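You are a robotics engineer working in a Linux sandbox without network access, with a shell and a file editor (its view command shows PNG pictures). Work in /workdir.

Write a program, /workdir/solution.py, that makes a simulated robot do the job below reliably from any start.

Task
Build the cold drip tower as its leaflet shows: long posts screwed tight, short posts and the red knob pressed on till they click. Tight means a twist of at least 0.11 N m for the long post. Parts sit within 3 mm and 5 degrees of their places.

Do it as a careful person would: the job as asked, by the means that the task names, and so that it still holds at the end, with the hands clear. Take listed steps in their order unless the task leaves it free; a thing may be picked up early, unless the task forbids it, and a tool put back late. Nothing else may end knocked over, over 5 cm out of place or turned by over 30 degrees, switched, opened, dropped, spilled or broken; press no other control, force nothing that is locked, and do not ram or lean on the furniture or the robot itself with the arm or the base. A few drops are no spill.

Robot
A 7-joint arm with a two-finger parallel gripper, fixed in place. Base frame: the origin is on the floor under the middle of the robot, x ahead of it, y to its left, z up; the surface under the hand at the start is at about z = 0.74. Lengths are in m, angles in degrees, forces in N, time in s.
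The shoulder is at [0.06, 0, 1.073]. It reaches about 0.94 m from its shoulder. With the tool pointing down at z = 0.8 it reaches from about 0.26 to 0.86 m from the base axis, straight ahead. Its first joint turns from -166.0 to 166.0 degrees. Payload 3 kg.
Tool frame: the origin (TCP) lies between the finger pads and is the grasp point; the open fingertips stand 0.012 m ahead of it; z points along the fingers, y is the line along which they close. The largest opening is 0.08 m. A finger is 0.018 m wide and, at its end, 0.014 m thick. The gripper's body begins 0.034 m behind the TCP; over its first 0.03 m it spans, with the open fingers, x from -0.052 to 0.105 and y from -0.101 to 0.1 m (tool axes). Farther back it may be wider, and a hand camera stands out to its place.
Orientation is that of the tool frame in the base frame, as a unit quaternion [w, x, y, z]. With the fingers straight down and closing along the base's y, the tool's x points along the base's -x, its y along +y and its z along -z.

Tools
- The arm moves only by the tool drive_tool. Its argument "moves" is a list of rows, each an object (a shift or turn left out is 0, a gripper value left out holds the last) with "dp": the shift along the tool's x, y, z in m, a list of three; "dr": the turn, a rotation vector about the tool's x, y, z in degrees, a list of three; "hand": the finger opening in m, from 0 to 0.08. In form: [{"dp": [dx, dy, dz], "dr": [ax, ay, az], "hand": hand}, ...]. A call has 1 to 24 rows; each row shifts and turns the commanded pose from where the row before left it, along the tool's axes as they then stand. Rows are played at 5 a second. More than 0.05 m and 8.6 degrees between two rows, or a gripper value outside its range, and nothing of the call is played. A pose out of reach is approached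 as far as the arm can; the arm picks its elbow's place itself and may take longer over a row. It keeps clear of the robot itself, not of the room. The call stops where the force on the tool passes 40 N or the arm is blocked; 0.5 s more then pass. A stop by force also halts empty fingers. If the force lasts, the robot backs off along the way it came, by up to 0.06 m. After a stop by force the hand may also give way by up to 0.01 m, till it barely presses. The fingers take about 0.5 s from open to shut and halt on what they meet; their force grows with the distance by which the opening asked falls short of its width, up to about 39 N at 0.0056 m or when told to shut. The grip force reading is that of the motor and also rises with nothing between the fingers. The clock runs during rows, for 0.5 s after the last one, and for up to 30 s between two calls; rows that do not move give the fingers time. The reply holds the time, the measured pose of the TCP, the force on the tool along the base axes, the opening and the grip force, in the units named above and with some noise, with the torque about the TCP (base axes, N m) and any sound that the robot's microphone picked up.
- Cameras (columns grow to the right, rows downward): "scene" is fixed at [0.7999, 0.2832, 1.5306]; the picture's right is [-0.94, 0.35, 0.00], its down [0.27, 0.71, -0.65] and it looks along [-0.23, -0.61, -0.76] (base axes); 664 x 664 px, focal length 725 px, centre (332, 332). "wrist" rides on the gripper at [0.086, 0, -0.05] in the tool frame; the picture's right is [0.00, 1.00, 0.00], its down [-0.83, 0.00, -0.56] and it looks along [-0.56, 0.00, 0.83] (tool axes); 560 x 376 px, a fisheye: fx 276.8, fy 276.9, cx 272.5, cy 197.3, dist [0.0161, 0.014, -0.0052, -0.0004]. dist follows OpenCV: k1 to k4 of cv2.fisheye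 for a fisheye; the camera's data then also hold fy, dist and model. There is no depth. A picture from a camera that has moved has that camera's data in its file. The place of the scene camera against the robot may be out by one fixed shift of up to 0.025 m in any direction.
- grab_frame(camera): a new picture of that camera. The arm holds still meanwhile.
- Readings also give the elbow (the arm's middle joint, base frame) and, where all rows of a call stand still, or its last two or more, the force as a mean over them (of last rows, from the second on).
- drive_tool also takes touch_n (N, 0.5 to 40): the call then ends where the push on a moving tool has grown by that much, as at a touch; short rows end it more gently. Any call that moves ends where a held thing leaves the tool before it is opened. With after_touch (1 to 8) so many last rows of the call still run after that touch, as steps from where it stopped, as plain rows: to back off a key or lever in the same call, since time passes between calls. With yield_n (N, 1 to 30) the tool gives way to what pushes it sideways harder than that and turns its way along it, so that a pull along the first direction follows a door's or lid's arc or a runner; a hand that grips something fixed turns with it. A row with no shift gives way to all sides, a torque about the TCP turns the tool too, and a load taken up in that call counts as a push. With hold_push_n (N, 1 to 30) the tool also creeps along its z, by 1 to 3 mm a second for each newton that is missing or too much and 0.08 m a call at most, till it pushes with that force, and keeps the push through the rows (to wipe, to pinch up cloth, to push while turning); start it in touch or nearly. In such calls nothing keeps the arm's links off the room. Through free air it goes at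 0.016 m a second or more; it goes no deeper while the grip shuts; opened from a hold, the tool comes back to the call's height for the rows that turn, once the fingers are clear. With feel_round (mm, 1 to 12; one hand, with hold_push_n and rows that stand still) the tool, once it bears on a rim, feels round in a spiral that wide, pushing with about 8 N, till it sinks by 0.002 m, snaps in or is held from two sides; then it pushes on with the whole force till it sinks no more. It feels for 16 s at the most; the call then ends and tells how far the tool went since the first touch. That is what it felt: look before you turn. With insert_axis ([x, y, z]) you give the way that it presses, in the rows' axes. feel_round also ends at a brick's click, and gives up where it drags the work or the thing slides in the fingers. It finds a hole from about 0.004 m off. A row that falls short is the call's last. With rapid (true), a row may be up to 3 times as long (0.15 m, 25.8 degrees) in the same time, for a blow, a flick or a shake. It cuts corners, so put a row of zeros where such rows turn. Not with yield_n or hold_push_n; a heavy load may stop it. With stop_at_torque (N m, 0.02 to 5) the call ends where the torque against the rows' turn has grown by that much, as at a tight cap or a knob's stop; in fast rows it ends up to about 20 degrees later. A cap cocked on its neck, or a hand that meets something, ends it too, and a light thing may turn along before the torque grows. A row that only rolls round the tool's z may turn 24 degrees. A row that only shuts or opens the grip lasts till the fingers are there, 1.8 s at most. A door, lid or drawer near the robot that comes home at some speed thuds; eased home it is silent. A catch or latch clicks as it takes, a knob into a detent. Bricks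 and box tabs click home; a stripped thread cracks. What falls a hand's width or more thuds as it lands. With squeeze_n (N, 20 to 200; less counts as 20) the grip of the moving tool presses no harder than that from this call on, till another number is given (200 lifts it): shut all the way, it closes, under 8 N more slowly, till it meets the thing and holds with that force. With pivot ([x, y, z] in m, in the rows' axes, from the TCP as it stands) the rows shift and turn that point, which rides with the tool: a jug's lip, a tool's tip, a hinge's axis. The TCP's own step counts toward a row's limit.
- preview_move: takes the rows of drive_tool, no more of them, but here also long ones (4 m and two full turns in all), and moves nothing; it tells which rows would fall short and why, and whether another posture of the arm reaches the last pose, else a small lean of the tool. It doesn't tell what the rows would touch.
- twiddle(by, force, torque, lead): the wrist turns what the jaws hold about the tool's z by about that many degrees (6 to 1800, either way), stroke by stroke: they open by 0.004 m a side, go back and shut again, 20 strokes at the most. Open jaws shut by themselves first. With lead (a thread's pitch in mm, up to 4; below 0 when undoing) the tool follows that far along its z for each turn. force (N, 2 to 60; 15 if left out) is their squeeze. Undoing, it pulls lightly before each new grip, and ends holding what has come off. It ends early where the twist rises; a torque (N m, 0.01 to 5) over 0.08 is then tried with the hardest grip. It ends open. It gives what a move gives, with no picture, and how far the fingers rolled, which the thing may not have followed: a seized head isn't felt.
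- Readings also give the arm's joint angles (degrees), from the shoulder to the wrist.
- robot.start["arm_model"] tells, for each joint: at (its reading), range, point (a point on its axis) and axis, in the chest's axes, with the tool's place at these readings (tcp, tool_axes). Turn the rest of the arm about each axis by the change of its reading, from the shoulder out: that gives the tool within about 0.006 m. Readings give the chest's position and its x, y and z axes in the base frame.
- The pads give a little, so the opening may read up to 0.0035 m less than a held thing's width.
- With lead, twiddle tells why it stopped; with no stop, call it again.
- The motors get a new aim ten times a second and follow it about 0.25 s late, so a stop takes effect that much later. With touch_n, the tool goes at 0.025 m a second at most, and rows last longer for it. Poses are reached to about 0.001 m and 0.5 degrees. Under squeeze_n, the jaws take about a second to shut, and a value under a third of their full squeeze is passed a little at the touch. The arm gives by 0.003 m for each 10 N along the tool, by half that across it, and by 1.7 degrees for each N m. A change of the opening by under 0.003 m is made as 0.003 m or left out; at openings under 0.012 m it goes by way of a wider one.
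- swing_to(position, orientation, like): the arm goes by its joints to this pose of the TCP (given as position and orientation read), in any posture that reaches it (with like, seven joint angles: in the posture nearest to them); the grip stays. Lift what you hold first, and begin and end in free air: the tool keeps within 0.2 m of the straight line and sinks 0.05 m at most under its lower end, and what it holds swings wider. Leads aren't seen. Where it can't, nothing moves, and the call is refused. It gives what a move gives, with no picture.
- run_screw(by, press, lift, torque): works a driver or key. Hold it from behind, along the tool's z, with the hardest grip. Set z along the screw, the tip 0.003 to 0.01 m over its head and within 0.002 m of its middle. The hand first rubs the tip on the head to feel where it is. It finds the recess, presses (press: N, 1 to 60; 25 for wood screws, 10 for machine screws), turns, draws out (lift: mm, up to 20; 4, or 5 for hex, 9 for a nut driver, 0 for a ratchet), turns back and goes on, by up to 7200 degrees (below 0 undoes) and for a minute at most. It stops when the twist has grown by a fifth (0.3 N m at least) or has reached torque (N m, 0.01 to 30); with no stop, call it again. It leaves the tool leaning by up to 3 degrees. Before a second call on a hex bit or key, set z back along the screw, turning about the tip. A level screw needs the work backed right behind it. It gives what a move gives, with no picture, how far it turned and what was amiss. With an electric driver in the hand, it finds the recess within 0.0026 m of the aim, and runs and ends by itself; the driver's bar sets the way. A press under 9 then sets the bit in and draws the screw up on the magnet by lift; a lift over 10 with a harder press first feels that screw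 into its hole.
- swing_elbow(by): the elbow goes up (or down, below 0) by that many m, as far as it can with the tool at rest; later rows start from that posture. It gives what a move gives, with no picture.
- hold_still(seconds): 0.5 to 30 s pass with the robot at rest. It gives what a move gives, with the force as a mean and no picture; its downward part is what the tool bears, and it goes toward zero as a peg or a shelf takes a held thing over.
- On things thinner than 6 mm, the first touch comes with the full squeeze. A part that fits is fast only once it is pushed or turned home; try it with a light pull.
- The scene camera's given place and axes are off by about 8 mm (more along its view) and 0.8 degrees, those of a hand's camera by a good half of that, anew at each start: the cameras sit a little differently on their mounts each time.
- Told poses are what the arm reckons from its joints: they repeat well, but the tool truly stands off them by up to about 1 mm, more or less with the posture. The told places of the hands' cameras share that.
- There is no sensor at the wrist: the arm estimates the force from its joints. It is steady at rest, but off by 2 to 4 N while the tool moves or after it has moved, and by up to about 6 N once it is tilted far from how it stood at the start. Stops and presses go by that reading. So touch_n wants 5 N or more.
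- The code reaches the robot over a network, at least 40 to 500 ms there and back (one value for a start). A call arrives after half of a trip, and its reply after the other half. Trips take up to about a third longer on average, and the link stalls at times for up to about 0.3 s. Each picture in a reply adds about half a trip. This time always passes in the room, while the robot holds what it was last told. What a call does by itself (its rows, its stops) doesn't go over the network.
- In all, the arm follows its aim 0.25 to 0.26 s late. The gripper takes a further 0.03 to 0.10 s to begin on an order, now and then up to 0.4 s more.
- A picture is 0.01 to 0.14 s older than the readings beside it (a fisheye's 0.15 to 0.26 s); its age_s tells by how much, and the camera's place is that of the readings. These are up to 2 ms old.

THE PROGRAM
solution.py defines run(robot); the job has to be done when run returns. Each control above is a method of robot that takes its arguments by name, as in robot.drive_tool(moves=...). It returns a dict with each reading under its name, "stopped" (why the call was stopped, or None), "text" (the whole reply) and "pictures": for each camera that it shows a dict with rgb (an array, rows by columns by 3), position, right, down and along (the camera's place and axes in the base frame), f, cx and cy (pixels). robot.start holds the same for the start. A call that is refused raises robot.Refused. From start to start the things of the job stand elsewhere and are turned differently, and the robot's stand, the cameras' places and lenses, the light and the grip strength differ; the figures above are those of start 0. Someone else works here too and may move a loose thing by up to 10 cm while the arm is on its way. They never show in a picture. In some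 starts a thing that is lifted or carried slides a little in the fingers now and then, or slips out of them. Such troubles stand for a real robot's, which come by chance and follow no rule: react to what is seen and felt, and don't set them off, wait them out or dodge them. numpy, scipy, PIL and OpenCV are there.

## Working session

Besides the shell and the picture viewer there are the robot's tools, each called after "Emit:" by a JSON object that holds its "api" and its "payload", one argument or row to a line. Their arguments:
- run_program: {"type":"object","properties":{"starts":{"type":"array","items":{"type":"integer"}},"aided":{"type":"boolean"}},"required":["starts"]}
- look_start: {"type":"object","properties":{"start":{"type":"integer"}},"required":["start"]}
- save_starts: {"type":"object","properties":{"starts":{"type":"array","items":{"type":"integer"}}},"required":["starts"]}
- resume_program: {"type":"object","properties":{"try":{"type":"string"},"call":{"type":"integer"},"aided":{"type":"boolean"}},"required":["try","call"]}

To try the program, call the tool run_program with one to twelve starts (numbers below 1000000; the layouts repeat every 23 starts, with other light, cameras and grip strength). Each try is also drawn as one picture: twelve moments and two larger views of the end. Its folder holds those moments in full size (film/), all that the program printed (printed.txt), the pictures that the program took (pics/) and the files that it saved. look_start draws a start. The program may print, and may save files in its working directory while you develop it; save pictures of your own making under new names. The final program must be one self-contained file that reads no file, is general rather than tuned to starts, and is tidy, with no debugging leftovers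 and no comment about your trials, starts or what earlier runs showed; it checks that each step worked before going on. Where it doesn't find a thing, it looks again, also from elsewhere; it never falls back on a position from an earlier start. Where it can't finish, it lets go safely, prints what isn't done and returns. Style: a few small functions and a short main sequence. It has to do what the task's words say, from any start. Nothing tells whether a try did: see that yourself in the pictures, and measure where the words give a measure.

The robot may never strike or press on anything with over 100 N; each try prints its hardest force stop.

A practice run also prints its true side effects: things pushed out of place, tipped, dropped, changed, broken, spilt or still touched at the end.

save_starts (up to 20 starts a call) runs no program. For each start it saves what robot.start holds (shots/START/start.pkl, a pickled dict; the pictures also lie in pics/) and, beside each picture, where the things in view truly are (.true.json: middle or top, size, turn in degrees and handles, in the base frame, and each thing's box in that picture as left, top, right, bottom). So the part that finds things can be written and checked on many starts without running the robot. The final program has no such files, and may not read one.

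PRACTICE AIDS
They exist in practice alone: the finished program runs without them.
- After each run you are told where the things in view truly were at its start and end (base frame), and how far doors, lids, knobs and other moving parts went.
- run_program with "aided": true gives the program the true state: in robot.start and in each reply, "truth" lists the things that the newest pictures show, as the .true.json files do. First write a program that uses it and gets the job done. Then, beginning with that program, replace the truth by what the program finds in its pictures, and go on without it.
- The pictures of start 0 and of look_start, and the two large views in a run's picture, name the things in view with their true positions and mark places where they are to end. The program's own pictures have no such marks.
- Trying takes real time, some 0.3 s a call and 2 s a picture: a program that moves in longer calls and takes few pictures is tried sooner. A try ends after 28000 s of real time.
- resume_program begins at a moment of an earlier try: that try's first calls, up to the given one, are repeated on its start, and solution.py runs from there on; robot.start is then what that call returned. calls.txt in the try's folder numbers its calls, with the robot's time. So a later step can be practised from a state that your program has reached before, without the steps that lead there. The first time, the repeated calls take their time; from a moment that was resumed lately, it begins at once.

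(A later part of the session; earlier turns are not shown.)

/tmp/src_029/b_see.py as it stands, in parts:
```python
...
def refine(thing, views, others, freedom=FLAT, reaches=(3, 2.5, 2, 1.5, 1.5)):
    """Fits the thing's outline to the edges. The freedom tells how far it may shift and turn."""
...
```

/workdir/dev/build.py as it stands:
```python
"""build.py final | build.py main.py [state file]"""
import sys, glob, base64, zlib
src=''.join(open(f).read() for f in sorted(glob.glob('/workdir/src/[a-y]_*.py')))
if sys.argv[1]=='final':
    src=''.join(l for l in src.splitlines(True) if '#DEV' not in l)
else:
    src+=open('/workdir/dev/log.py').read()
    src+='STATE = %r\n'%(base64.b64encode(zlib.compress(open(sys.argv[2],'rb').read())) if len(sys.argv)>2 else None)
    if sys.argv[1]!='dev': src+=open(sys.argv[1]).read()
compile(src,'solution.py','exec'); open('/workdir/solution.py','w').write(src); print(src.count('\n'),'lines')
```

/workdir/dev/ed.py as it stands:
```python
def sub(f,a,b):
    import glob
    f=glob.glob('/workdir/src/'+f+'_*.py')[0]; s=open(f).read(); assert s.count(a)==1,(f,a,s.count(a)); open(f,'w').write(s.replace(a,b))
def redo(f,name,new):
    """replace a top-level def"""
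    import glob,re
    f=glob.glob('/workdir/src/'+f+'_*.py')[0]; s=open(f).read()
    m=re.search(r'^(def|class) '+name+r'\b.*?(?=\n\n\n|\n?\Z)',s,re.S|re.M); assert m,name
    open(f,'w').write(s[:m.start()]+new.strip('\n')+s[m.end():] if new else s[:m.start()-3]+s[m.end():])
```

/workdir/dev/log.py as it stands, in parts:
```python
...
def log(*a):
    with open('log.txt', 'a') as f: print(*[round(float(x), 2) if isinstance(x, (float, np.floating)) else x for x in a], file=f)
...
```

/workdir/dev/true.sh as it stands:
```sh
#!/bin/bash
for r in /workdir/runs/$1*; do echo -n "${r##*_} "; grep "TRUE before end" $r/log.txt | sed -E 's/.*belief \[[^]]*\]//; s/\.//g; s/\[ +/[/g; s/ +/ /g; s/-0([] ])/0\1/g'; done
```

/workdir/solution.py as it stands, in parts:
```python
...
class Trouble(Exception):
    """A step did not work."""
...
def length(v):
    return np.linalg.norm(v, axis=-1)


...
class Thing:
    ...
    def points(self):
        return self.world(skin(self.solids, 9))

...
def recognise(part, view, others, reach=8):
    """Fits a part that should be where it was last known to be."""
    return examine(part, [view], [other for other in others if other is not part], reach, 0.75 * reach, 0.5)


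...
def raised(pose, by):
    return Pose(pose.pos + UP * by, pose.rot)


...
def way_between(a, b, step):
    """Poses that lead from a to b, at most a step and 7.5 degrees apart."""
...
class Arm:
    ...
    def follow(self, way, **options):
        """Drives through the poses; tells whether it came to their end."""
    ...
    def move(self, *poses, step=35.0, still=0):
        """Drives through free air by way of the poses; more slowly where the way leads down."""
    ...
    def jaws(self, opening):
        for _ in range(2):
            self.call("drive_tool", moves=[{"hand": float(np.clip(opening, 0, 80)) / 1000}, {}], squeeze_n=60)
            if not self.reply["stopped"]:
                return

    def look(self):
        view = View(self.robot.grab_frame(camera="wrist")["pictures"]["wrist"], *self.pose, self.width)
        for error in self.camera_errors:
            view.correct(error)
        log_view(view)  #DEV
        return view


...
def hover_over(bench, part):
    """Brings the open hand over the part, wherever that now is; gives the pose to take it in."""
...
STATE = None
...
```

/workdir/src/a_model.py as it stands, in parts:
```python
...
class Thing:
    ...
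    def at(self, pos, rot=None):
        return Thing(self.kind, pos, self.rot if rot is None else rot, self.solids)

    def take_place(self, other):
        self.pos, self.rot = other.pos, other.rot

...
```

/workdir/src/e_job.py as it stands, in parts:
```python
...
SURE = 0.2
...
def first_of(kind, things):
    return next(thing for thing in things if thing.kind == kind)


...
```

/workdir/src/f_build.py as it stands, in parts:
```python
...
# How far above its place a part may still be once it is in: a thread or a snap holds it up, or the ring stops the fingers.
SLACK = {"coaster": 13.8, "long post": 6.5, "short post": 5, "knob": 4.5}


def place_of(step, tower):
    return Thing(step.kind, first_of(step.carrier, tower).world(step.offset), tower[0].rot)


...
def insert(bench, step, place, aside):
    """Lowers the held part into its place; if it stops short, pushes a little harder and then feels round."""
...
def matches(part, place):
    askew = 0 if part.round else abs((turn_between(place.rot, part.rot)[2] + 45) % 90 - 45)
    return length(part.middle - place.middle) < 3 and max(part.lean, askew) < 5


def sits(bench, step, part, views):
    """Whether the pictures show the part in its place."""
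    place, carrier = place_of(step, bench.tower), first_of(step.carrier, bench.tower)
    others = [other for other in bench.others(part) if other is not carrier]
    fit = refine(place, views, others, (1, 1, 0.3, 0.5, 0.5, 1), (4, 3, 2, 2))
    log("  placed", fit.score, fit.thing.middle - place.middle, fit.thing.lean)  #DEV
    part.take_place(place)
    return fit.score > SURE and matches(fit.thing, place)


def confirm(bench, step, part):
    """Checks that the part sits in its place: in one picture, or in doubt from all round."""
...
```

```bash
cd /workdir && ls runs | tail -12; bash dev/true.sh 030; bash dev/true.sh 031; for d in runs/031_start301 runs/031_start302; do echo == $d; grep -E "STATE|state|placed|FELT|carrier|tower" $d/log.txt | cut -c1-100 | head -70; done; cat dev/log.py
```

```text
029_start237
029_start248
030_start234
030_start248
030_start251
030_start252
031_start248
031_start300
031_start301
031_start302
031_start303
031_start304
start234  corcoa[0 -1] glacar[0 -1] carcol[0 -1] larshe[-1 -1] grogla[-1 -1] fildis[-1 -1] sprdis[-1 -1] smashe[-1 -2] watgla[0 -1] valrod[-1 -1] glalid[-1 -2]
start248  corcoa[0 -1] glacar[-2 -1] carcol[-1 -2] larshe[-1 -1] grogla[-1 -2] fildis[0 -3] sprdis[0 -1] smashe[0 -2] watgla[0 -2] valrod[0 -2] glalid[0 -2] valkno[0 -2]
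start251  corcoa[0 0] glacar[-1 0] carcol[0 0] larshe[0 0] grogla[0 -1] fildis[0 -2] sprdis[1 0] smashe[0 0] watgla[0 0] valrod[0 0] glalid[-1 -1] valkno[0 0]
start252  corcoa[1 -1] glacar[1 -1] carcol[1 -2] larshe[0 0] grogla[0 -1] fildis[1 -2] sprdis[1 -1] smashe[1 0] watgla[1 1] valrod[1 1] glalid[0 1]
start248  corcoa[1 0] glacar[0 0] carcol[0 -1] larshe[0 0] grogla[0 0] fildis[0 -1] sprdis[0 0] smashe[1 0] watgla[1 0] valrod[0 0] glalid[0 -1] valkno[0 0]
start300  corcoa[0 1] glacar[1 1] carcol[1 1] larshe[0 0] grogla[1 0] fildis[0 0] sprdis[1 -1] smashe[0 -1] watgla[0 1] valrod[-1 1] glalid[-1 1]
start301  corcoa[-1 1] glacar[0 2] carcol[0 2]
start302  corcoa[1 -1] glacar[0 -1] carcol[0 -1] larshe[0 -1] grogla[1 -1] fildis[1 -1] sprdis[0 0] smashe[1 -1] watgla[2 -2] valrod[1 -1] glalid[1 -1]
start303  corcoa[-1 0] glacar[-1 0] carcol[-1 0] larshe[-1 0] grogla[-1 -1] fildis[-2 -1] sprdis[-1 -1] smashe[-1 -1] watgla[-1 -1] valrod[-1 -2] glalid[-2 -1] valkno[-1 -2]
start304  corcoa[0 0] glacar[0 0] carcol[0 -1] larshe[-1 0] grogla[-1 -1] fildis[-2 -2] sprdis[0 -1] smashe[0 0] watgla[1 0] valrod[1 -1] glalid[0 -1]
== runs/031_start301
== STATE call 27 coaster real 89
  tower 0.61 [-0.8  0.2] 0.02
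  tower 0.68 [ 0.2 -0.3] -0.05
  placed 0.64 [ 0.1  0.4 -0.5] 1.03
== STATE call 64 carafe real 140
  tower 0.6 [ 0.2 -0. ] 0.15
  tower 0.64 [ 0.2 -0.2] -0.11
  placed 0.4 [-1.   1.2 -0.1] 0.86
== STATE call 83 collar real 168
  tower 0.64 [-0. -0.] 0.0
  carrier 0.15 [ 0.4 -0.1]
  FELT
  tower 0.67 [-0.1 -0.1] -0.04
  placed 0.71 [-1.7  2.6 -0. ] 0.14
  placed 0.7 [-1.5  2.4  0.2] 0.16
== STATE call 109 long post real 209
  tower 0.65 [-0.1  0.2] 0.01
  tower 0.67 [-0.1  0.2] 0.06
  placed 0.6 [ 0.2  0.5 -0.2] 0.25
== STATE call 128 long post real 303
  tower 0.59 [0.6 0.3] -0.26
  tower 0.62 [ 0. -0.] 0.08
  placed 0.71 [-0.6 -0.3 -0.2] 0.11
== STATE call 148 long post real 398
  tower 0.56 [-0.2  0.7] 0.11
  tower 0.59 [-0.1 -0.5] -0.05
  placed 0.75 [-0.3 -0.8  0.2] 0.18
== STATE call 167 long post real 489
== STATE call 196 long post real 517
== STATE call 256 long post real 584
== STATE call 339 long post real 674
== STATE call 409 long post real 738
== STATE call 479 long post real 803
== STATE call 549 long post real 870
== STATE call 619 long post real 935
== STATE call 619 end real 935
== runs/031_start302
== STATE call 27 coaster real 94
  tower 0.61 [-0.7 -0.1] 0.04
  tower 0.66 [0.3 0.1] 0.04
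  placed 0.62 [ 0.5  0.5 -0.3] 0.42
== STATE call 45 carafe real 120
  tower 0.68 [-0.2 -0.1] -0.02
  tower 0.69 [ 0.2 -0.1] 0.02
  placed 0.51 [-0.1 -0.3 -0. ] 0.44
== STATE call 62 collar real 145
  tower 0.67 [0.2 0.1] 0.03
  carrier 0.49 [-0.2 -0.3]
  tower 0.66 [ 0.1 -0.3] -0.03
  placed 0.73 [ 0.5 -0.3  0. ] 0.29
== STATE call 79 long post real 169
  tower 0.62 [0.2 0.1] -0.05
  tower 0.62 [-0.1  0.2] 0.09
  placed 0.6 [-0.7  0.6  0.1] 0.14
== STATE call 98 long post real 257
  tower 0.58 [0.3 0.4] -0.18
  tower 0.57 [-0.5 -0.4] 0.14
  placed 0.66 [-0.9  0.7  0.2] 0.25
== STATE call 117 long post real 342
  tower 0.54 [0.2 1.5] 0.09
  tower 0.58 [-0.7 -0.3] -0.65
  placed 0.65 [-0.7 -1.4  0.2] 0.22
== STATE call 136 long post real 436
  tower 0.55 [-0.9 -0.4] 0.45
  tower 0.72 [-0.1 -0.3] -0.49
  placed 0.55 [ 0.  -0.7 -0.2] 0.14
== STATE call 171 large shelf real 532
  tower 0.56 [ 1.2 -0.6] -0.17
  FELT
  tower 0.63 [-1.1 -2.6] -1.23
  placed 0.63 [-0.1 -0.  -0. ] 0.15
== STATE call 190 amber glass real 592
  tower 0.57 [0.3 0.2] 0.08
  tower 0.61 [0.1 0.1] 0.02
  placed 0.61 [0.  0.9 0. ] 0.49
== STATE call 208 filter real 620
  tower 0.61 [-0.1  0.2] -0.07
  carrier 0.61 [0.  0.6]
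  tower 0.6 [ 0.2 -0.1] -0.05
  placed 0.42 [ 0.6 -0.5  0. ] 0.07
== STATE call 227 spreader real 650
  tower 0.59 [-0.1  0.1] 0.04
  carrier 0.53 [ 0.7 -0.3]
  tower 0.61 [ 0.  -0.3] 0.01
  placed 0.65 [-0.1  0.4  0.3] 0.47
== STATE call 245 short post real 674
  tower 0.73 [ 0.  -0.2] 0.07
  tower 0.73 [-0.2 -0.6] 0.66
  placed 0.69 [ 0.1  0.1 -0.1] 0.23
== STATE call 265 short post real 711
  tower 0.76 [0.2 0.2] 0.06
  tower 0.76 [ 0.1 -0.3] 0.02
  placed 0.72 [-0.5  0.1 -0.1] 0.3
== STATE call 284 short post real 743
  tower 0.55 [-0.5  0.3] 0.02
  tower 0.5 [-0.4 -0.2] -0.02
  placed 0.55 [-0.2  0.2 -0. ] 0.31
== STATE call 303 short post real 778
  tower 0.53 [ 0.5 -0.2] -0.06
  FELT
  tower 0.46 [0.4 0. ] 0.24
  placed 0.43 [-0.4 -0.1 -0.1] 0.15
== STATE call 326 small shelf real 820
  tower 0.62 [0.2 0.4] -0.29
  tower 0.66 [-0.2  0. ] 0.13
  placed 0.66 [-0.  -0.1  0. ] 0.22
== STATE call 344 blue glass real 847

import pickle as _pk, time as _tm
np.set_printoptions(suppress=True, linewidth=200, precision=1)
_S = dict(n=0, calls=0, bench=None, t0=_tm.time())
def log(*a):
    with open('log.txt', 'a') as f: print(*[round(float(x), 2) if isinstance(x, (float, np.floating)) else x for x in a], file=f)
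def log_call(arm, control, args):
    _S['calls'] += 1; r = arm.reply; args = {k: v for k, v in args.items() if k != 'squeeze_n'}
    with open('full.txt', 'a') as f: print('#', _S['calls'], control, {k: (len(v) if k == 'moves' else v) for k, v in args.items()}, '\n', r['text'], file=f)
    if r['stopped'] or control != 'drive_tool' or len(args) > 1 or 'hand' in args['moves'][0] or 'heard' in r:
        log('    #%d t%.0f' % (_S['calls'], r['time_s']), control[:5], {k: (len(v) if k == 'moves' else v) for k, v in args.items()}, arm.pose.pos, 'F', r['wrist_force'], 'w', arm.width, r.get('heard', '').upper(), (r['stopped'] or '')[:150])
def _th(ts): return [(t.kind, t.pos.copy(), t.rot.copy()) for t in ts]
def log_view(v):
    _S['calls'] += 1; b = _S['bench']
    d = dict(rgb=cv2.imencode('.png', v.rgb)[1], focal=v.focal, centre=v.centre, lens=v.lens, eye=v.eye, axes=v.axes, tool=(v.hand.pos, v.hand.rot), width=b.arm.width,
             loose=_th(t for t in b.loose if t is not b.held), tower=_th(b.tower), held=_th([b.carried()] if b.held else []))
    _pk.dump(d, open('v%03d.pk' % _S['n'], 'wb')); log('    view', _S['n']); _S['n'] += 1
def _pp(c): return (np.packbits(c.gaps == 0), c.gaps.shape, c.corner, c.top)
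def _up(d):
    bits, shape, corner, top = d; c = Patches.__new__(Patches)
    c.gaps = cv2.distanceTransform(1 - np.unpackbits(bits)[:shape[0] * shape[1]].reshape(shape), cv2.DIST_L2, 5) * 2.5; c.corner, c.top = corner, top
    return c
def save_state(b, tag):
    if b.cover is None: return
    d = dict(loose=_th(b.loose), tower=_th(b.tower), fixed=[(t.kind, t.pos, t.rot, [tuple(s) for s in t.solids]) for t in b.fixed[:-1]], middle=b.middle, errors=b.arm.camera_errors,
             cover=_pp(b.cover), tape=_pp(b.tape), clutter=_pp(b.fixed[-1]), calls=_S['calls'])
    _pk.dump(d, open('s%03d.st' % _S['calls'], 'wb')); log('== STATE call', _S['calls'], tag, 'real %.0f' % (_tm.time() - _S['t0']))
def load_state(b, blob):
    import base64, zlib
    d = _pk.loads(zlib.decompress(base64.b64decode(blob))) if isinstance(blob, bytes) else blob
    b.loose, b.tower = [Thing(*t) for t in d['loose']], [Thing(*t) for t in d['tower']]
    b.fixed = [Thing(k, p, r, [Solid(*s) for s in ss]) for k, p, r, ss in d['fixed']] + [_up(d['clutter'])]
    b.middle, b.arm.camera_errors, b.cover = d['middle'], d['errors'], _up(d['cover'])
    _S['calls'] = d['calls']; b.tape = _up(d.get('tape', d['cover']))
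```

```bash
cd /workdir && cp -r src /tmp/src_031 && python - <<'E'
import sys; sys.path.insert(0,'dev')
from ed import *
redo('f','sits','''def sits(bench, step, part, views):
    """Whether the pictures show the part in its place. A glass has play in its seat, so it is noted where it is seen."""
    place, carrier = place_of(step, bench.tower), first_of(step.carrier, bench.tower)
    others = [other for other in bench.others(part) if other is not carrier]
    fit = refine(place, views, others, (1, 1, 0.3, 0.5, 0.5, 1), (4, 3, 2, 2))
    log("  placed", fit.score, fit.thing.middle - place.middle, fit.thing.lean)  #DEV
    seen = fit.score > SURE and matches(fit.thing, place)
    play = (fit.thing.middle - place.middle) * [1, 1, 0]
    part.take_place(place.at(place.pos + play) if seen and step.kind in GLASSES else place)
    return seen
''')
sub('f','''SLACK = {"coaster": 13.8, "long post": 6.5, "short post": 5, "knob": 4.5}
''','''SLACK = {"coaster": 13.8, "long post": 6.5, "short post": 5, "knob": 4.5}
GLASSES = "carafe", "amber glass", "blue glass"
''')
E
grep -n "def sits" -A14 src/f_build.py; python dev/build.py dev
```

```text
166:def sits(bench, step, part, views):
167-    """Whether the pictures show the part in its place. A glass has play in its seat, so it is noted where it is seen."""
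168-    place, carrier = place_of(step, bench.tower), first_of(step.carrier, bench.tower)
169-    others = [other for other in bench.others(part) if other is not carrier]
170-    fit = refine(place, views, others, (1, 1, 0.3, 0.5, 0.5, 1), (4, 3, 2, 2))
171-    log("  placed", fit.score, fit.thing.middle - place.middle, fit.thing.lean)  #DEV
172-    seen = fit.score > SURE and matches(fit.thing, place)
173-    play = (fit.thing.middle - place.middle) * [1, 1, 0]
174-    part.take_place(place.at(place.pos + play) if seen and step.kind in GLASSES else place)
175-    return seen
176-
177-
178-def confirm(bench, step, part):
179-    """Checks that the part sits in its place: in one picture, or in doubt from all round."""
180-    view = bench.arm.look()
1840 lines
```

Emit:
{"api": "run_program", "payload": {
  "starts": [301,400,401,402,403,404]
}}

```text
start 301: the program ran to its end; ended at 1103 s after 482 calls; force stops 0; side effects: none; picture: runs/032_start301/film.png
truly, at the start (base frame, m): drip tower base middle [0.741, 0.22, 0.758], turned -155.0 degrees; cork coaster middle [0.571, 0.263, 0.744], turned 116.0 degrees; glass carafe middle [0.582, 0.577, 0.77], turned 124.0 degrees; carafe collar middle [0.582, 0.345, 0.748], turned -83.0 degrees; large shelf middle [0.68, 0.02, 0.75], turned -95.0 degrees; amber grounds glass middle [0.699, 0.614, 0.768], turned -17.0 degrees; filter disc middle [0.447, 0.371, 0.761], turned 0.0 degrees; spreader dish middle [0.74, 0.514, 0.747], turned -152.0 degrees; small shelf middle [0.798, 0.386, 0.745], turned -92.0 degrees; blue water glass middle [0.686, 0.402, 0.768], turned 146.0 degrees; valve rod middle [0.629, -0.103, 0.781], turned -70.0 degrees; water glass lid middle [0.61, -0.22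, 0.747], turned -42.0 degrees; long post middle [0.811, 0.071, 0.799], turned 117.0 degrees; long post middle [0.778, -0.037, 0.799], turned 85.0 degrees; long post middle [0.857, -0.026, 0.799], turned 86.0 degrees; long post middle [0.784, 0.007, 0.799], turned 73.0 degrees
truly, at the end (base frame, m): drip tower base middle [0.741, 0.22, 0.758], turned -155.0 degrees; cork coaster middle [0.741, 0.221, 0.766], turned 112.0 degrees; glass carafe middle [0.742, 0.219, 0.8], turned 90.0 degrees; carafe collar middle [0.742, 0.219, 0.831], turned -104.0 degrees; large shelf middle [0.741, 0.219, 0.878], turned -155.0 degrees; amber grounds glass middle [0.741, 0.219, 0.885], turned 164.0 degrees; spreader dish middle [0.742, 0.219, 0.915], turned 99.0 degrees; small shelf middle [0.741, 0.22, 0.946], turned 25.0 degrees; blue water glass middle [0.742, 0.22, 0.963], turned 111.0 degrees; water glass lid middle [0.741, 0.22, 0.992], turned -4.0 degrees; long post middle [0.765, 0.288, 0.822], turned 138.0 degrees; long post middle [0.809, 0.196, 0.822], turned 100.0 degrees; long post middle [0.673, 0.245, 0.822], turned 133.0 degrees; long post middle [0.717, 0.152, 0.822], turned 75.0 degrees; short post middle [0.697, 0.235, 0.916], turned 31.0 degrees; short post middle [0.725, 0.175, 0.916], turned 113.0 degrees
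The tower is built.

start 400: the program ran to its end; ended at 1020 s after 425 calls; force stops 0; side effects: none; picture: runs/032_start400/film.png
truly, at the start (base frame, m): drip tower base middle [0.73, 0.084, 0.758], turned -89.0 degrees; cork coaster middle [0.447, -0.044, 0.744], turned 78.0 degrees; glass carafe middle [0.462, 0.423, 0.77], turned -77.0 degrees; carafe collar middle [0.389, 0.128, 0.748], turned 63.0 degrees; large shelf middle [0.666, -0.113, 0.75], turned -78.0 degrees; amber grounds glass middle [0.57, 0.321, 0.768], turned 65.0 degrees; filter disc middle [0.407, 0.289, 0.761], turned -72.0 degrees; spreader dish middle [0.669, 0.448, 0.747], turned 67.0 degrees; small shelf middle [0.706, 0.346, 0.745], turned -1.0 degrees; blue water glass middle [0.576, 0.112, 0.768], turned 53.0 degrees; valve rod middle [0.686, -0.25, 0.781], turned -62.0 degrees; water glass lid middle [0.829, -0.31, 0.747], turned 178.0 degrees; long post middle [0.803, -0.027, 0.799], turned 96.0 degrees; long post middle [0.774, -0.079, 0.799], turned 76.0 degrees; long post middle [0.82, -0.138, 0.799], turned 93.0 degrees; long post middle [0.822, -0.234, 0.799], turned 119.0 degrees
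truly, at the end (base frame, m): drip tower base middle [0.729, 0.084, 0.758], turned -89.0 degrees; cork coaster middle [0.731, 0.083, 0.766], turned 109.0 degrees; glass carafe middle [0.73, 0.084, 0.8], turned -120.0 degrees; large shelf middle [0.73, 0.084, 0.878], turned -89.0 degrees; amber grounds glass middle [0.731, 0.083, 0.885], turned 36.0 degrees; spreader dish middle [0.731, 0.083, 0.915], turned 38.0 degrees; small shelf middle [0.729, 0.084, 0.946], turned 1.0 degrees; blue water glass middle [0.728, 0.085, 0.963], turned 98.0 degrees; water glass lid middle [0.728, 0.086, 0.992], turned 161.0 degrees; long post middle [0.678, 0.134, 0.822], turned 110.0 degrees; long post middle [0.679, 0.032, 0.822], turned 146.0 degrees; long post middle [0.78, 0.135, 0.822], turned 157.0 degrees; short post middle [0.697, 0.05, 0.916], turned 31.0 degrees; short post middle [0.696, 0.116, 0.916], turned 144.0 degrees; short post middle [0.762, 0.117, 0.916], turned 117.0 degrees; valve knob middle [0.728, 0.085, 1.01], turned 159.0 degrees
The tower is built.

start 401: the program ran to its end; ended at 1262 s after 542 calls; force stops 0; side effects: none; picture: runs/032_start401/film.png
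truly, at the start (base frame, m): drip tower base middle [0.612, 0.207, 0.758], turned -92.0 degrees; cork coaster middle [0.765, 0.166, 0.744], turned -25.0 degrees; glass carafe middle [0.434, 0.235, 0.77], turned -65.0 degrees; carafe collar middle [0.622, 0.339, 0.748], turned 146.0 degrees; large shelf middle [0.657, 0.03, 0.75], turned -91.0 degrees; amber grounds glass middle [0.755, 0.26, 0.768], turned 160.0 degrees; filter disc middle [0.568, 0.43, 0.761], turned -27.0 degrees; spreader dish middle [0.593, 0.646, 0.747], turned -97.0 degrees; small shelf middle [0.755, 0.377, 0.745], turned -89.0 degrees; blue water glass middle [0.535, 0.544, 0.768], turned -89.0 degrees; valve rod middle [0.668, -0.079, 0.781], turned -86.0 degrees; water glass lid middle [0.894, 0.096, 0.747], turned -33.0 degrees; long post middle [0.749, 0.053, 0.799], turned 86.0 degrees; long post middle [0.77, 0.012, 0.799], turned 90.0 degrees; long post middle [0.733, -0.093, 0.799], turned 89.0 degrees; long post middle [0.815, -0.102, 0.799], turned 89.0 degrees
truly, at the end (base frame, m): drip tower base middle [0.612, 0.206, 0.758], turned -92.0 degrees; cork coaster middle [0.612, 0.206, 0.766], turned -12.0 degrees; glass carafe middle [0.612, 0.206, 0.8], turned -82.0 degrees; large shelf middle [0.611, 0.206, 0.878], turned 88.0 degrees; amber grounds glass middle [0.611, 0.206, 0.885], turned 8.0 degrees; spreader dish middle [0.611, 0.205, 0.915], turned -40.0 degrees; small shelf middle [0.611, 0.206, 0.946], turned -91.0 degrees; blue water glass middle [0.611, 0.207, 0.963], turned -105.0 degrees; water glass lid middle [0.611, 0.207, 0.992], turned 41.0 degrees; long post middle [0.559, 0.157, 0.822], turned 54.0 degrees; long post middle [0.661, 0.154, 0.822],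 turned 109.0 degrees; long post middle [0.664, 0.256, 0.822], turned 129.0 degrees; long post middle [0.562, 0.259, 0.822], turned 117.0 degrees; short post middle [0.645, 0.238, 0.916], turned 67.0 degrees; short post middle [0.643, 0.172, 0.916], turned -93.0 degrees; short post middle [0.577, 0.174, 0.916], turned 44.0 degrees
A mishap: the spreader did not come between the fingers.
A mishap: the spreader did not come between the fingers.
A mishap: the spreader did not come between the fingers.
A mishap: the spreader did not come between the fingers.
A mishap: the spreader did not come between the fingers.
The tower is built.

start 402: the program ran to its end; ended at 1098 s after 434 calls; force stops 0; side effects: none; picture: runs/032_start402/film.png
truly, at the start (base frame, m): drip tower base middle [0.625, 0.217, 0.758], turned -173.0 degrees; cork coaster middle [0.756, 0.481, 0.744], turned -105.0 degrees; glass carafe middle [0.428, 0.099, 0.77], turned 61.0 degrees; carafe collar middle [0.489, 0.257, 0.748], turned 155.0 degrees; large shelf middle [0.654, -0.045, 0.75], turned -74.0 degrees; amber grounds glass middle [0.408, 0.403, 0.768], turned -8.0 degrees; filter disc middle [0.573, 0.087, 0.761], turned 95.0 degrees; spreader dish middle [0.537, 0.498, 0.747], turned -28.0 degrees; small shelf middle [0.654, 0.371, 0.745], turned -152.0 degrees; blue water glass middle [0.516, 0.602, 0.768], turned -121.0 degrees; valve rod middle [0.66, -0.179, 0.781], turned -118.0 degrees; water glass lid middle [0.915, -0.104, 0.747], turned -89.0 degrees; long post middle [0.672, 0.067, 0.799], turned 101.0 degrees; long post middle [0.843, -0.033, 0.799], turned 114.0 degrees; long post middle [0.796, -0.03, 0.799], turned 81.0 degrees; long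 post middle [0.722, -0.196, 0.799], turned 76.0 degrees
truly, at the end (base frame, m): drip tower base middle [0.624, 0.216, 0.758], turned -173.0 degrees; cork coaster middle [0.625, 0.217, 0.766], turned 113.0 degrees; glass carafe middle [0.624, 0.216, 0.8], turned 68.0 degrees; large shelf middle [0.625, 0.216, 0.878], turned -83.0 degrees; amber grounds glass middle [0.625, 0.216, 0.885], turned -31.0 degrees; spreader dish middle [0.626, 0.216, 0.915], turned -54.0 degrees; small shelf middle [0.625, 0.217, 0.946], turned -83.0 degrees; blue water glass middle [0.626, 0.218, 0.963], turned -144.0 degrees; water glass lid middle [0.625, 0.218, 0.992], turned 39.0 degrees; long post middle [0.567, 0.26, 0.822], turned 125.0 degrees; long post middle [0.58, 0.159, 0.822], turned 153.0 degrees; long post middle [0.668, 0.274, 0.822], turned 116.0 degrees; short post middle [0.653, 0.253, 0.916], turned 55.0 degrees; short post middle [0.596, 0.179, 0.916], turned 103.0 degrees; short post middle [0.588, 0.245, 0.916], turned -154.0 degrees; short post middle [0.661, 0.188, 0.916], turned -127.0 degrees
The tower is built.

start 403: the program ran to its end; ended at 1178 s after 440 calls; force stops 0; side effects: none; picture: runs/032_start403/film.png
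truly, at the start (base frame, m): drip tower base middle [0.68, 0.253, 0.758], turned 4.0 degrees; cork coaster middle [0.508, 0.184, 0.744], turned 56.0 degrees; glass carafe middle [0.556, 0.507, 0.77], turned 132.0 degrees; carafe collar middle [0.441, 0.307, 0.748], turned -117.0 degrees; large shelf middle [0.648, 0.049, 0.75], turned 95.0 degrees; amber grounds glass middle [0.569, 0.402, 0.768], turned -74.0 degrees; filter disc middle [0.433, 0.496, 0.761], turned -78.0 degrees; spreader dish middle [0.687, 0.611, 0.747], turned -43.0 degrees; small shelf middle [0.724, 0.405, 0.745], turned -80.0 degrees; blue water glass middle [0.699, 0.506, 0.768], turned 79.0 degrees; valve rod middle [0.615, -0.098, 0.781], turned -101.0 degrees; water glass lid middle [0.671, -0.234, 0.747], turned -165.0 degrees; long post middle [0.76, 0.127, 0.799], turned 115.0 degrees; long post middle [0.803, 0.055, 0.799], turned 106.0 degrees; long post middle [0.835, -0.049, 0.799], turned 93.0 degrees; long post middle [0.7, -0.114, 0.799], turned 61.0 degrees
truly, at the end (base frame, m): drip tower base middle [0.679, 0.253, 0.758], turned 4.0 degrees; cork coaster middle [0.68, 0.254, 0.766], turned -15.0 degrees; glass carafe middle [0.679, 0.254, 0.8], turned 106.0 degrees; large shelf middle [0.679, 0.252, 0.878], turned 94.0 degrees; amber grounds glass middle [0.678, 0.252, 0.885], turned -85.0 degrees; spreader dish middle [0.679, 0.252, 0.915], turned 81.0 degrees; small shelf middle [0.68, 0.251, 0.946], turned 4.0 degrees; blue water glass middle [0.681, 0.251, 0.963], turned 83.0 degrees; water glass lid middle [0.682, 0.251, 0.992], turned -148.0 degrees; long post middle [0.734, 0.205, 0.822], turned 127.0 degrees; long post middle [0.632, 0.198, 0.822], turned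 116.0 degrees; long post middle [0.625, 0.3, 0.822], turned 111.0 degrees; short post middle [0.648, 0.217, 0.916], turned 84.0 degrees; short post middle [0.714, 0.221, 0.916], turned -150.0 degrees; short post middle [0.644, 0.283, 0.916], turned -126.0 degrees; valve knob middle [0.681, 0.251, 1.01], turned 55.0 degrees
The tower is built.

start 404: the program ran to its end; ended at 1175 s after 475 calls; force stops 0; side effects: none; picture: runs/032_start404/film.png
truly, at the start (base frame, m): drip tower base middle [0.625, 0.221, 0.758], turned -91.0 degrees; cork coaster middle [0.752, 0.194, 0.744], turned 151.0 degrees; glass carafe middle [0.412, 0.254, 0.77], turned -169.0 degrees; carafe collar middle [0.533, 0.566, 0.748], turned -78.0 degrees; large shelf middle [0.669, -0.003, 0.75], turned -90.0 degrees; amber grounds glass middle [0.583, 0.427, 0.768], turned -170.0 degrees; filter disc middle [0.538, 0.34, 0.761], turned -114.0 degrees; spreader dish middle [0.675, 0.624, 0.747], turned -36.0 degrees; small shelf middle [0.74, 0.37, 0.745], turned -132.0 degrees; blue water glass middle [0.693, 0.483, 0.768], turned -158.0 degrees; valve rod middle [0.681, -0.116, 0.781], turned -123.0 degrees; water glass lid middle [0.402, 0.084, 0.747], turned -103.0 degrees; long post middle [0.803, 0.093, 0.799], turned 85.0 degrees; long post middle [0.779, -0.006, 0.799], turned 72.0 degrees; long post middle [0.861, 0.043, 0.799], turned 78.0 degrees; long post middle [0.897, -0.065, 0.799], turned 98.0 degrees
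truly, at the end (base frame, m): drip tower base middle [0.624, 0.219, 0.758], turned -91.0 degrees; cork coaster middle [0.625, 0.219, 0.766], turned -135.0 degrees; glass carafe middle [0.625, 0.22, 0.8], turned 175.0 degrees; large shelf middle [0.625, 0.219, 0.878], turned 89.0 degrees; amber grounds glass middle [0.624, 0.218, 0.885], turned 174.0 degrees; spreader dish middle [0.624, 0.218, 0.915], turned 173.0 degrees; small shelf middle [0.624, 0.218, 0.946], turned 179.0 degrees; blue water glass middle [0.625, 0.217, 0.963], turned -173.0 degrees; water glass lid middle [0.624, 0.217, 0.992], turned -89.0 degrees; long post middle [0.574, 0.271, 0.822], turned 133.0 degrees; long post middle [0.572, 0.169, 0.822], turned 98.0 degrees; long post middle [0.674, 0.168, 0.822], turned -136.0 degrees; short post middle [0.591, 0.186, 0.916], turned 110.0 degrees; short post middle [0.592, 0.252, 0.916], turned 36.0 degrees; short post middle [0.657, 0.185, 0.916], turned -139.0 degrees; valve knob middle [0.624, 0.217, 1.01], turned 105.0 degrees
The tower is built.
```

```bash
cd /workdir; awk '/STATE.*spreader/{f=1} /STATE.*short post/{f=0} f' runs/032_start401/log.txt | cut -c1-190 | head -90; grep -c FELT runs/032*/log.txt
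```

```text
== STATE call 246 spreader real 619
take spreader [ 50.4 837.5 759.5 164.1 -19.3  -5.4] 19.93
    #249 t742 drive {'moves': 2} [593.2 646.4 820.6] F [-1.3, 1.2, 0.1] w 76.2  
    view 73
  seen 0.73 [ 0.1 -0.2  0. ]
    #252 t746 drive {'moves': 8, 'touch_n': 7} [593.8 645.4 760. ] F [-0.3, 3.2, 5.3] w 76.2  
    view 74
  at [ 0.4 -0.1  0.5] 0.07 [ 1.  -1.2  0.4]
  TROUBLE the spreader did not come between the fingers
    #254 t747 drive {'moves': 2} [593.9 645.3 759.9] F [-0.2, 2.5, 4.5] w 79.9  
== STATE call 255 spreader real 629
take spreader [ 50.4 837.4 759.5 164.1 -19.3  -5.4] 19.76
    #257 t753 drive {'moves': 2} [593.4 645.  820.4] F [-1.3, 1.2, -0.1] w 75.9  
    view 75
  seen 0.07 [ 7.2  1.6 -0. ]
  NOTICED spreader 0.68 [-33.5  49.1  -0. ]
take spreader [ 54.3 855.8 759.5   0.  -28.    0. ] 25.16
    #261 t763 drive {'moves': 2} [560.5 694.9 819.7] F [-0.7, 3.3, 1.8] w 75.9  
    view 76
  seen 0.56 [-0.2 -0.2 -0. ]
    #264 t767 drive {'moves': 7, 'touch_n': 7} [559.8 695.3 777.1] F [-1.0, 2.7, 3.8] w 75.9  stopped in row 4: the force on the tool changed by as much as was asked; the commanded pose now 
    view 77
  at [ 0.   0.8 17.6] 0.38 [-0.8  0.1  0.4]
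  TROUBLE the spreader did not come between the fingers
    #266 t768 drive {'moves': 2} [560.2 694.7 777.3] F [-1.9, 3.9, 2.9] w 79.9  
== STATE call 267 spreader real 641
take spreader [ 54.3 855.6 759.5   0.  -28.    0. ] 25.16
    #269 t775 drive {'moves': 2} [560.  694.6 819.5] F [-1.0, 2.6, 1.9] w 75.9  
    view 78
  seen 0.54 [0.4 0.3 0. ]
    #272 t778 drive {'moves': 8, 'touch_n': 7} [560.2 695.7 776.5] F [-1.7, 1.0, 2.9] w 75.9  stopped in row 5: the force on the tool changed by as much as was asked; the commanded pose now 
    view 79
  at [ 0.   0.9 17. ] 0.32 [-1.   0.3  0.5]
  TROUBLE the spreader did not come between the fingers
    #274 t780 drive {'moves': 2} [560.8 694.7 776.3] F [-1.8, 3.0, 1.0] w 79.9  
== STATE call 275 spreader real 647
take spreader [ 54.3 856.1 759.5   0.  -28.    0. ] 25.12
    #277 t786 drive {'moves': 2} [559.9 694.8 820.9] F [-1.2, 2.5, 1.5] w 75.9  
    view 80
  seen 0.53 [-0.1  0.1  0. ]
    #280 t789 drive {'moves': 7, 'touch_n': 7} [560.7 695.7 774.9] F [-2.2, 2.4, 1.3] w 75.9  stopped in row 4: the force on the tool changed by as much as was asked; the commanded pose now 
    view 81
  at [ 0.6  0.8 15.4] 0.38 [-0.4  0.5  0.2]
  TROUBLE the spreader did not come between the fingers
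    #282 t791 drive {'moves': 2} [560.3 695.8 775. ] F [-1.4, 2.1, 1.2] w 79.9  
== STATE call 283 spreader real 655
take spreader [ 54.3 856.1 759.5   0.  -28.    0. ] 25.23
    #285 t797 drive {'moves': 2} [560.2 694.9 820.1] F [-2.5, 3.2, 1.4] w 75.9  
    view 82
  seen 0.54 [-0.1 -0.  -0. ]
    #288 t801 drive {'moves': 8, 'touch_n': 7} [560.5 695.2 773.8] F [-2.0, 2.1, 2.6] w 75.9  stopped in row 5: the force on the tool changed by as much as was asked; the commanded pose now 
    view 83
  at [ 0.5  0.4 14.3] 0.37 [-0.6  0.1  0.3]
  TROUBLE the spreader did not come between the fingers
    #290 t802 drive {'moves': 2} [560.4 695.3 774. ] F [-2.1, 2.2, 1.9] w 79.9  
== STATE call 291 spreader real 662
take spreader [ 54.3 856.  759.5   0.  -28.    0. ] 25.26
    #293 t808 drive {'moves': 2} [559.7 694.7 820.3] F [-1.1, 3.5, 1.6] w 75.9  
    view 84
  seen 0.54 [ 0.1 -0.1  0. ]
    #296 t812 drive {'moves': 8, 'touch_n': 7} [560.6 695.  759.4] F [-2.2, 1.6, 1.5] w 75.9  
    view 85
  at [ 0.6  0.2 -0.1] 0.28 [-1.7  0.   0.9]
    #298 t814 drive {'moves': 2} [560.5 695.2 759.7] F [-2.5, 2.4, 2.3] w 51.8  
    view 86
  shut 0.23 [-2.3  0.   1.1]
  spot room 61.96
bring [ 61.2 745.4 759.6  97.4   3.9  27.4] 21.47
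    #302 t824 swing {'by': 0.3} [420.  653.5 784.1] F [2.4, 2.3, -1.1] w 51.8  
    view 87
  grip 0.49 0.49 0.5 [ 0.1 -0.2  0.1]
    #306 t830 drive {'moves': 11, 'touch_n': 6.0} [418.8 653.3 760.1] F [1.1, 2.4, 0.0] w 51.8  stopped in row 9: the force on the tool changed by as much as was asked; the commanded pose no
  down [-0.3 -0.   0.6]
    #307 t831 drive {'moves': 2} [418.8 653.3 760. ] F [1.4, 2.5, -0.5] w 65.9  
    view 88
  set 0.54 [ 2.3 -0.6  0. ]
take spreader [ 61.2 745.6 759.5  45.    0.    0. ] 44.69
    #312 t841 drive {'moves': 2} [419.6 652.7 818.7] F [0.7, 0.8, -0.6] w 75.9  
    view 89
  seen 0.43 [0.4 0.3 0. ]
    #315 t845 drive {'moves': 8, 'touch_n': 7} [420.7 653.3 759.2] F [-0.8, 1.5, 0.0] w 75.9  
    view 90
  at [ 0.7 -0.1 -0.3] 0.51 [-0.2  0.1 -0. ]
    #317 t846 drive {'moves': 2} [420.3 652.9 759.3] F [-0.8, 1.6, 0.4] w 52.2  
    view 91
  shut 0.49 [ 0.3 -0.5 -0.1]
bring [ 20.5 588.4 926.2  38.7   0.1  -0.3] 26.01
    #322 t858 swing {'by': 0.3} [611.1 206.4 952.4] F [0.6, 1.4, 0.2] w 52.2  
    view 92
  grip 0.6 0.6 0.55 [-0.3  0.1  0.7]
runs/032_start301/log.txt:0
runs/032_start400/log.txt:1
runs/032_start401/log.txt:0
runs/032_start402/log.txt:0
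runs/032_start403/log.txt:0
runs/032_start404/log.txt:0
```

```bash
cd /workdir && python - <<'E'
import glob,re
v=[]
for f in sorted(glob.glob('runs/0[23]*/log.txt')):
    L=open(f).read().splitlines()
    for i,l in enumerate(L):
        if l.startswith('  set '):
            for j in range(i-1,i-7,-1):
                if L[j].startswith('  down'):
                    z=float(L[j].strip(' ]').split()[-1].strip('[]')); v.append((z,f[5:-8],l)); break
v.sort(); print(len(v)); [print(x) for x in v[-12:]]
E
grep -h TROUBLE runs/02[4-9]*/log.txt runs/03*/log.txt | cut -c1-90 | sort | uniq -c | sort -rn | head -30
```

```text
197
(1.4, '031_start301', '  set 0.71 [-2.8  4.4  0. ]')
(1.6, '028_start14', '  set 0.76 [-0.3 -0.3  0. ]')
(1.7, '026_start8', '  set 0.76 [0.4 0.5 0. ]')
(1.9, '024_start108', '  set 0.58 [-0.2 -0.2  0. ]')
(2.0, '031_start301', '  set 0.11 [-2.6  6.8  0. ]')
(2.1, '032_start404', '  set 0.43 [0.4 0.1 0. ]')
(2.4, '020_start105', '  set 0.67 [ 1.3  1.3 -0. ]')
(2.5, '020_start105', '  set 0.69 [0.6 2.  0. ]')
(2.5, '022_start107', '  set 0.51 [ 0.4 -0.6 -0. ]')
(4.3, '028_start14', '  set 0.94 [ 0.7 -1.2  0. ]')
(14.2, '026_start14', '  set 0.79 [ 0.8 -4.4 -0. ]')
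(16.1, '031_start303', '  set 0.74 [ 5.2  3.7 -0. ]')
     21   TROUBLE test release
     14   TROUBLE a part has slipped from the fingers
     12   TROUBLE the hand cannot get at the rod
      7   TROUBLE no test pose
      6   TROUBLE the hand cannot get at the small shelf
      6   TROUBLE the hand cannot get at the short post
      6   TROUBLE the hand cannot get at the blue glass
      6   TROUBLE the fingers did not shut on the small shelf
      5   TROUBLE the spreader did not come between the fingers
      5   TROUBLE the long post cannot be taken upright
      4   TROUBLE the hand cannot bring the knob to its place
      4   TROUBLE the arm did not get through (out of reach)
      1   TROUBLE the knob did not come between the fingers
      1   TROUBLE the collar did not come between the fingers
      1   TROUBLE the arm did not get through (stopped in row 24: the force on the tool passed its
      1   TROUBLE the arm did not get through (stopped in row 17: the force on the tool passed its
      1   TROUBLE the amber glass is not to be seen
```

```bash
cd /workdir; grep -B14 "set 0.74 \[ 5.2" runs/031_start303/log.txt | cut -c1-170; echo; grep -B14 "set 0.79 \[ 0.8 -4.4" runs/026_start14/log.txt | cut -c1-170; grep -n "def take" -A20 src/e_job.py
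```

```text
  at [-0.6 -0.6 -0.7] 0.71 [-0.2  0.1  0. ]
    #107 t302 drive {'moves': 2} [828.9 -91.4 836.5] F [-0.6, -1.6, -1.8] w 21.7  
    view 34
  shut 0.67 [-0.2  0.7 -0. ]
    view 35
  grip 0.39 0.39 0.46 [ 0.5 -0.6  0.1]
  spot room 82.37
bring [ -9.  744.3 836.3  47.6   0.1  -0.5] 58.3
    view 36
  SLID 0.36 0.42 0.63 [  2.5   2.6 -14.3]
    #114 t309 drive {'moves': 13, 'touch_n': 6.0} [ 797.5 -117.9  866.9] F [0.5, -0.3, -0.4] w 7.2  stopped in row 3: the force on the tool changed by as much as was aske
  down [ 2.8 -1.7 16.1]
    #115 t310 drive {'moves': 2} [ 797.5 -117.7  866.8] F [0.4, -0.5, -0.6] w 34.6  
    view 37
  set 0.74 [ 5.2  3.7 -0. ]

    view 65
  shut 0.66 [0.  0.5 0. ]
  spot room 67.24
bring [ -7.3 745.6 837.5 100.6   5.2  27.4] 70.1
    #232 t608 drive {'moves': 14} [799.8 -95.8 862.8] F [-1.5, 1.4, -1.6] w 7.5  stopped in row 13: the held thing left the tool; the commanded pose is now the measured o
  TROUBLE a part has slipped from the fingers
  spot room 67.24
bring [ -7.3 745.6 837.5 100.6   5.2  27.4] 70.1
    view 66
  SLID 0.19 0.23 0.44 [-1.6 18.5 -8.4]
    #237 t616 drive {'moves': 12, 'touch_n': 6.0} [ 800.8 -103.9  863.1] F [-2.0, 2.6, -3.0] w 7.5  stopped in row 3: the force on the tool changed by as much as was aske
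  down [ 0.5 -0.7 14.2]
    #238 t617 drive {'moves': 2} [ 800.5 -103.   863.1] F [-2.5, 1.0, -3.7] w 33.5  
    view 67
  set 0.79 [ 0.8 -4.4 -0. ]
381:def take(bench, part):
382-    """Grips the part, measures how it sits between the fingers, and lifts it."""
383-    arm, pose = bench.arm, hover_over(bench, part)
384-    arm.move(raised(pose, max(25, part.points[:, 2].max() + 18 - pose.pos[2])), step=20)
385-    arm.follow(way_between(arm.pose, pose, 5.0) + [pose] * 2, touch_n=7)
386-    fit = recognise(part, arm.look(), bench.others(), 3)
387-    log("  at", arm.pose.pos - pose.pos, fit.score, (fit.thing.pos - part.pos) @ pose.rot)  #DEV
388-    if length(arm.pose.pos - pose.pos) > 4 or fit.score < SURE / 2:
389-        raise Trouble(f"the {part.kind} did not come between the fingers")
390-    arm.jaws(0)
391-    if not by_its_body(part, arm):
392-        raise Trouble(f"the fingers did not shut on the {part.kind}")
393-    fit = refine(lined_up(part, pose), [arm.look()], [], (1.5, 1.5, 0.05, 0.01, 0.01, 3), (7, 5, 4, 3, 2, 2))
394-    log("  shut", fit.score, (fit.thing.middle - part.middle) @ pose.rot)  #DEV
395-    bench.held, bench.grip = part, fit.thing.moved_with(arm.pose, ORIGIN)
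396-    arm.move(raised(arm.pose, 45), step=15)
397-    if not by_its_body(part, arm):
398-        measure_grip(bench, arm.look())
399-
400-
401-def holds(bench):
```

```bash
cd /workdir && python - <<'E'
import sys; sys.path.insert(0,'dev')
from ed import *
sub('e','''def take(bench, part):
    """Grips the part, measures how it sits between the fingers, and lifts it."""
    arm, pose = bench.arm, hover_over(bench, part)
    arm.move(raised(pose, max(25, part.points[:, 2].max() + 18 - pose.pos[2])), step=20)
    arm.follow(way_between(arm.pose, pose, 5.0) + [pose] * 2, touch_n=7)
    fit = recognise(part, arm.look(), bench.others(), 3)
    log("  at", arm.pose.pos - pose.pos, fit.score, (fit.thing.pos - part.pos) @ pose.rot)  #DEV
    if length(arm.pose.pos - pose.pos) > 4 or fit.score < SURE / 2:
        raise Trouble(f"the {part.kind} did not come between the fingers")
    arm.jaws(0)
''','''def come_down(bench, part, pose):
    """Lowers the open fingers round the part. A stretched arm may feel a touch where there is none, so it tries twice."""
    arm = bench.arm
    arm.move(raised(pose, max(25, part.points[:, 2].max() + 18 - pose.pos[2])), step=20)
    for _ in range(2):
        arm.follow(way_between(arm.pose, pose, 5.0) + [pose] * 2, touch_n=7)
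        fit = recognise(part, arm.look(), bench.others(), 3)
        log("  at", arm.pose.pos - pose.pos, fit.score, (fit.thing.pos - part.pos) @ pose.rot)  #DEV
        if fit.score < SURE / 2:
            break
        if length(arm.pose.pos - pose.pos) < 4:
            return
    raise Trouble(f"the {part.kind} did not come between the fingers")


def take(bench, part):
    """Grips the part, measures how it sits between the fingers, and lifts it."""
    arm, pose = bench.arm, hover_over(bench, part)
    come_down(bench, part, pose)
    arm.jaws(0)
''')
E
python dev/build.py final && python - <<'E'
import ast,re,collections
s=open('/workdir/solution.py').read(); t=ast.parse(s)
words=collections.Counter(re.findall(r'[A-Za-z_]\w*',s))
names=[]
for n in ast.walk(t):
    if isinstance(n,(ast.FunctionDef,ast.ClassDef)): names.append(n.name)
    if isinstance(n,(ast.Import,ast.ImportFrom)): names+= [a.asname or a.name for a in n.names]
for n in t.body:
    if isinstance(n,ast.Assign): names+=[x.id for x in ast.walk(n) if isinstance(x,ast.Name) and isinstance(x.ctx,ast.Store)]
loads=collections.Counter([n.id for n in ast.walk(t) if isinstance(n,ast.Name) and isinstance(n.ctx,ast.Load)]+[n.attr for n in ast.walk(t) if isinstance(n,ast.Attribute)])
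print('unused',[n for n in names if not loads[n] and not n.startswith('__')])
for f in ast.walk(t):
    if isinstance(f,ast.FunctionDef):
        st={x.id for x in ast.walk(f) if isinstance(x,ast.Name) and isinstance(x.ctx,ast.Store)}|{a.arg for a in f.args.args}
        ld={x.id for x in ast.walk(f) if isinstance(x,ast.Name) and isinstance(x.ctx,ast.Load)}
        if st-ld-{'_','self'}: print(f.name, st-ld-{'_','self'})
import builtins
allst={x.id for x in ast.walk(t) if isinstance(x,ast.Name) and isinstance(x.ctx,ast.Store)}|{a.arg for a in ast.walk(t) if isinstance(a,ast.arg)}|set(names)|set(dir(builtins))
print('undefined',{x.id for x in ast.walk(t) if isinstance(x,ast.Name)}-allst)
print('longest',max(map(len,s.splitlines())), sum(len(l)>120 for l in s.splitlines()))
print(re.findall(r'.*(?:DEV|log\(|open\(|truth|trial|STATE).*',s))
E
```

```text
1777 lines
unused ['run']
screw_tight {'place'}
undefined {'trouble', 'refusal'}
longest 130 18
['        self.tone = np.log(cv2.GaussianBlur(self.rgb.astype(np.float32), (0, 0), 0.7) + 25)']
```

```bash
cd /workdir && python dev/build.py dev
```

```text
1850 lines
```

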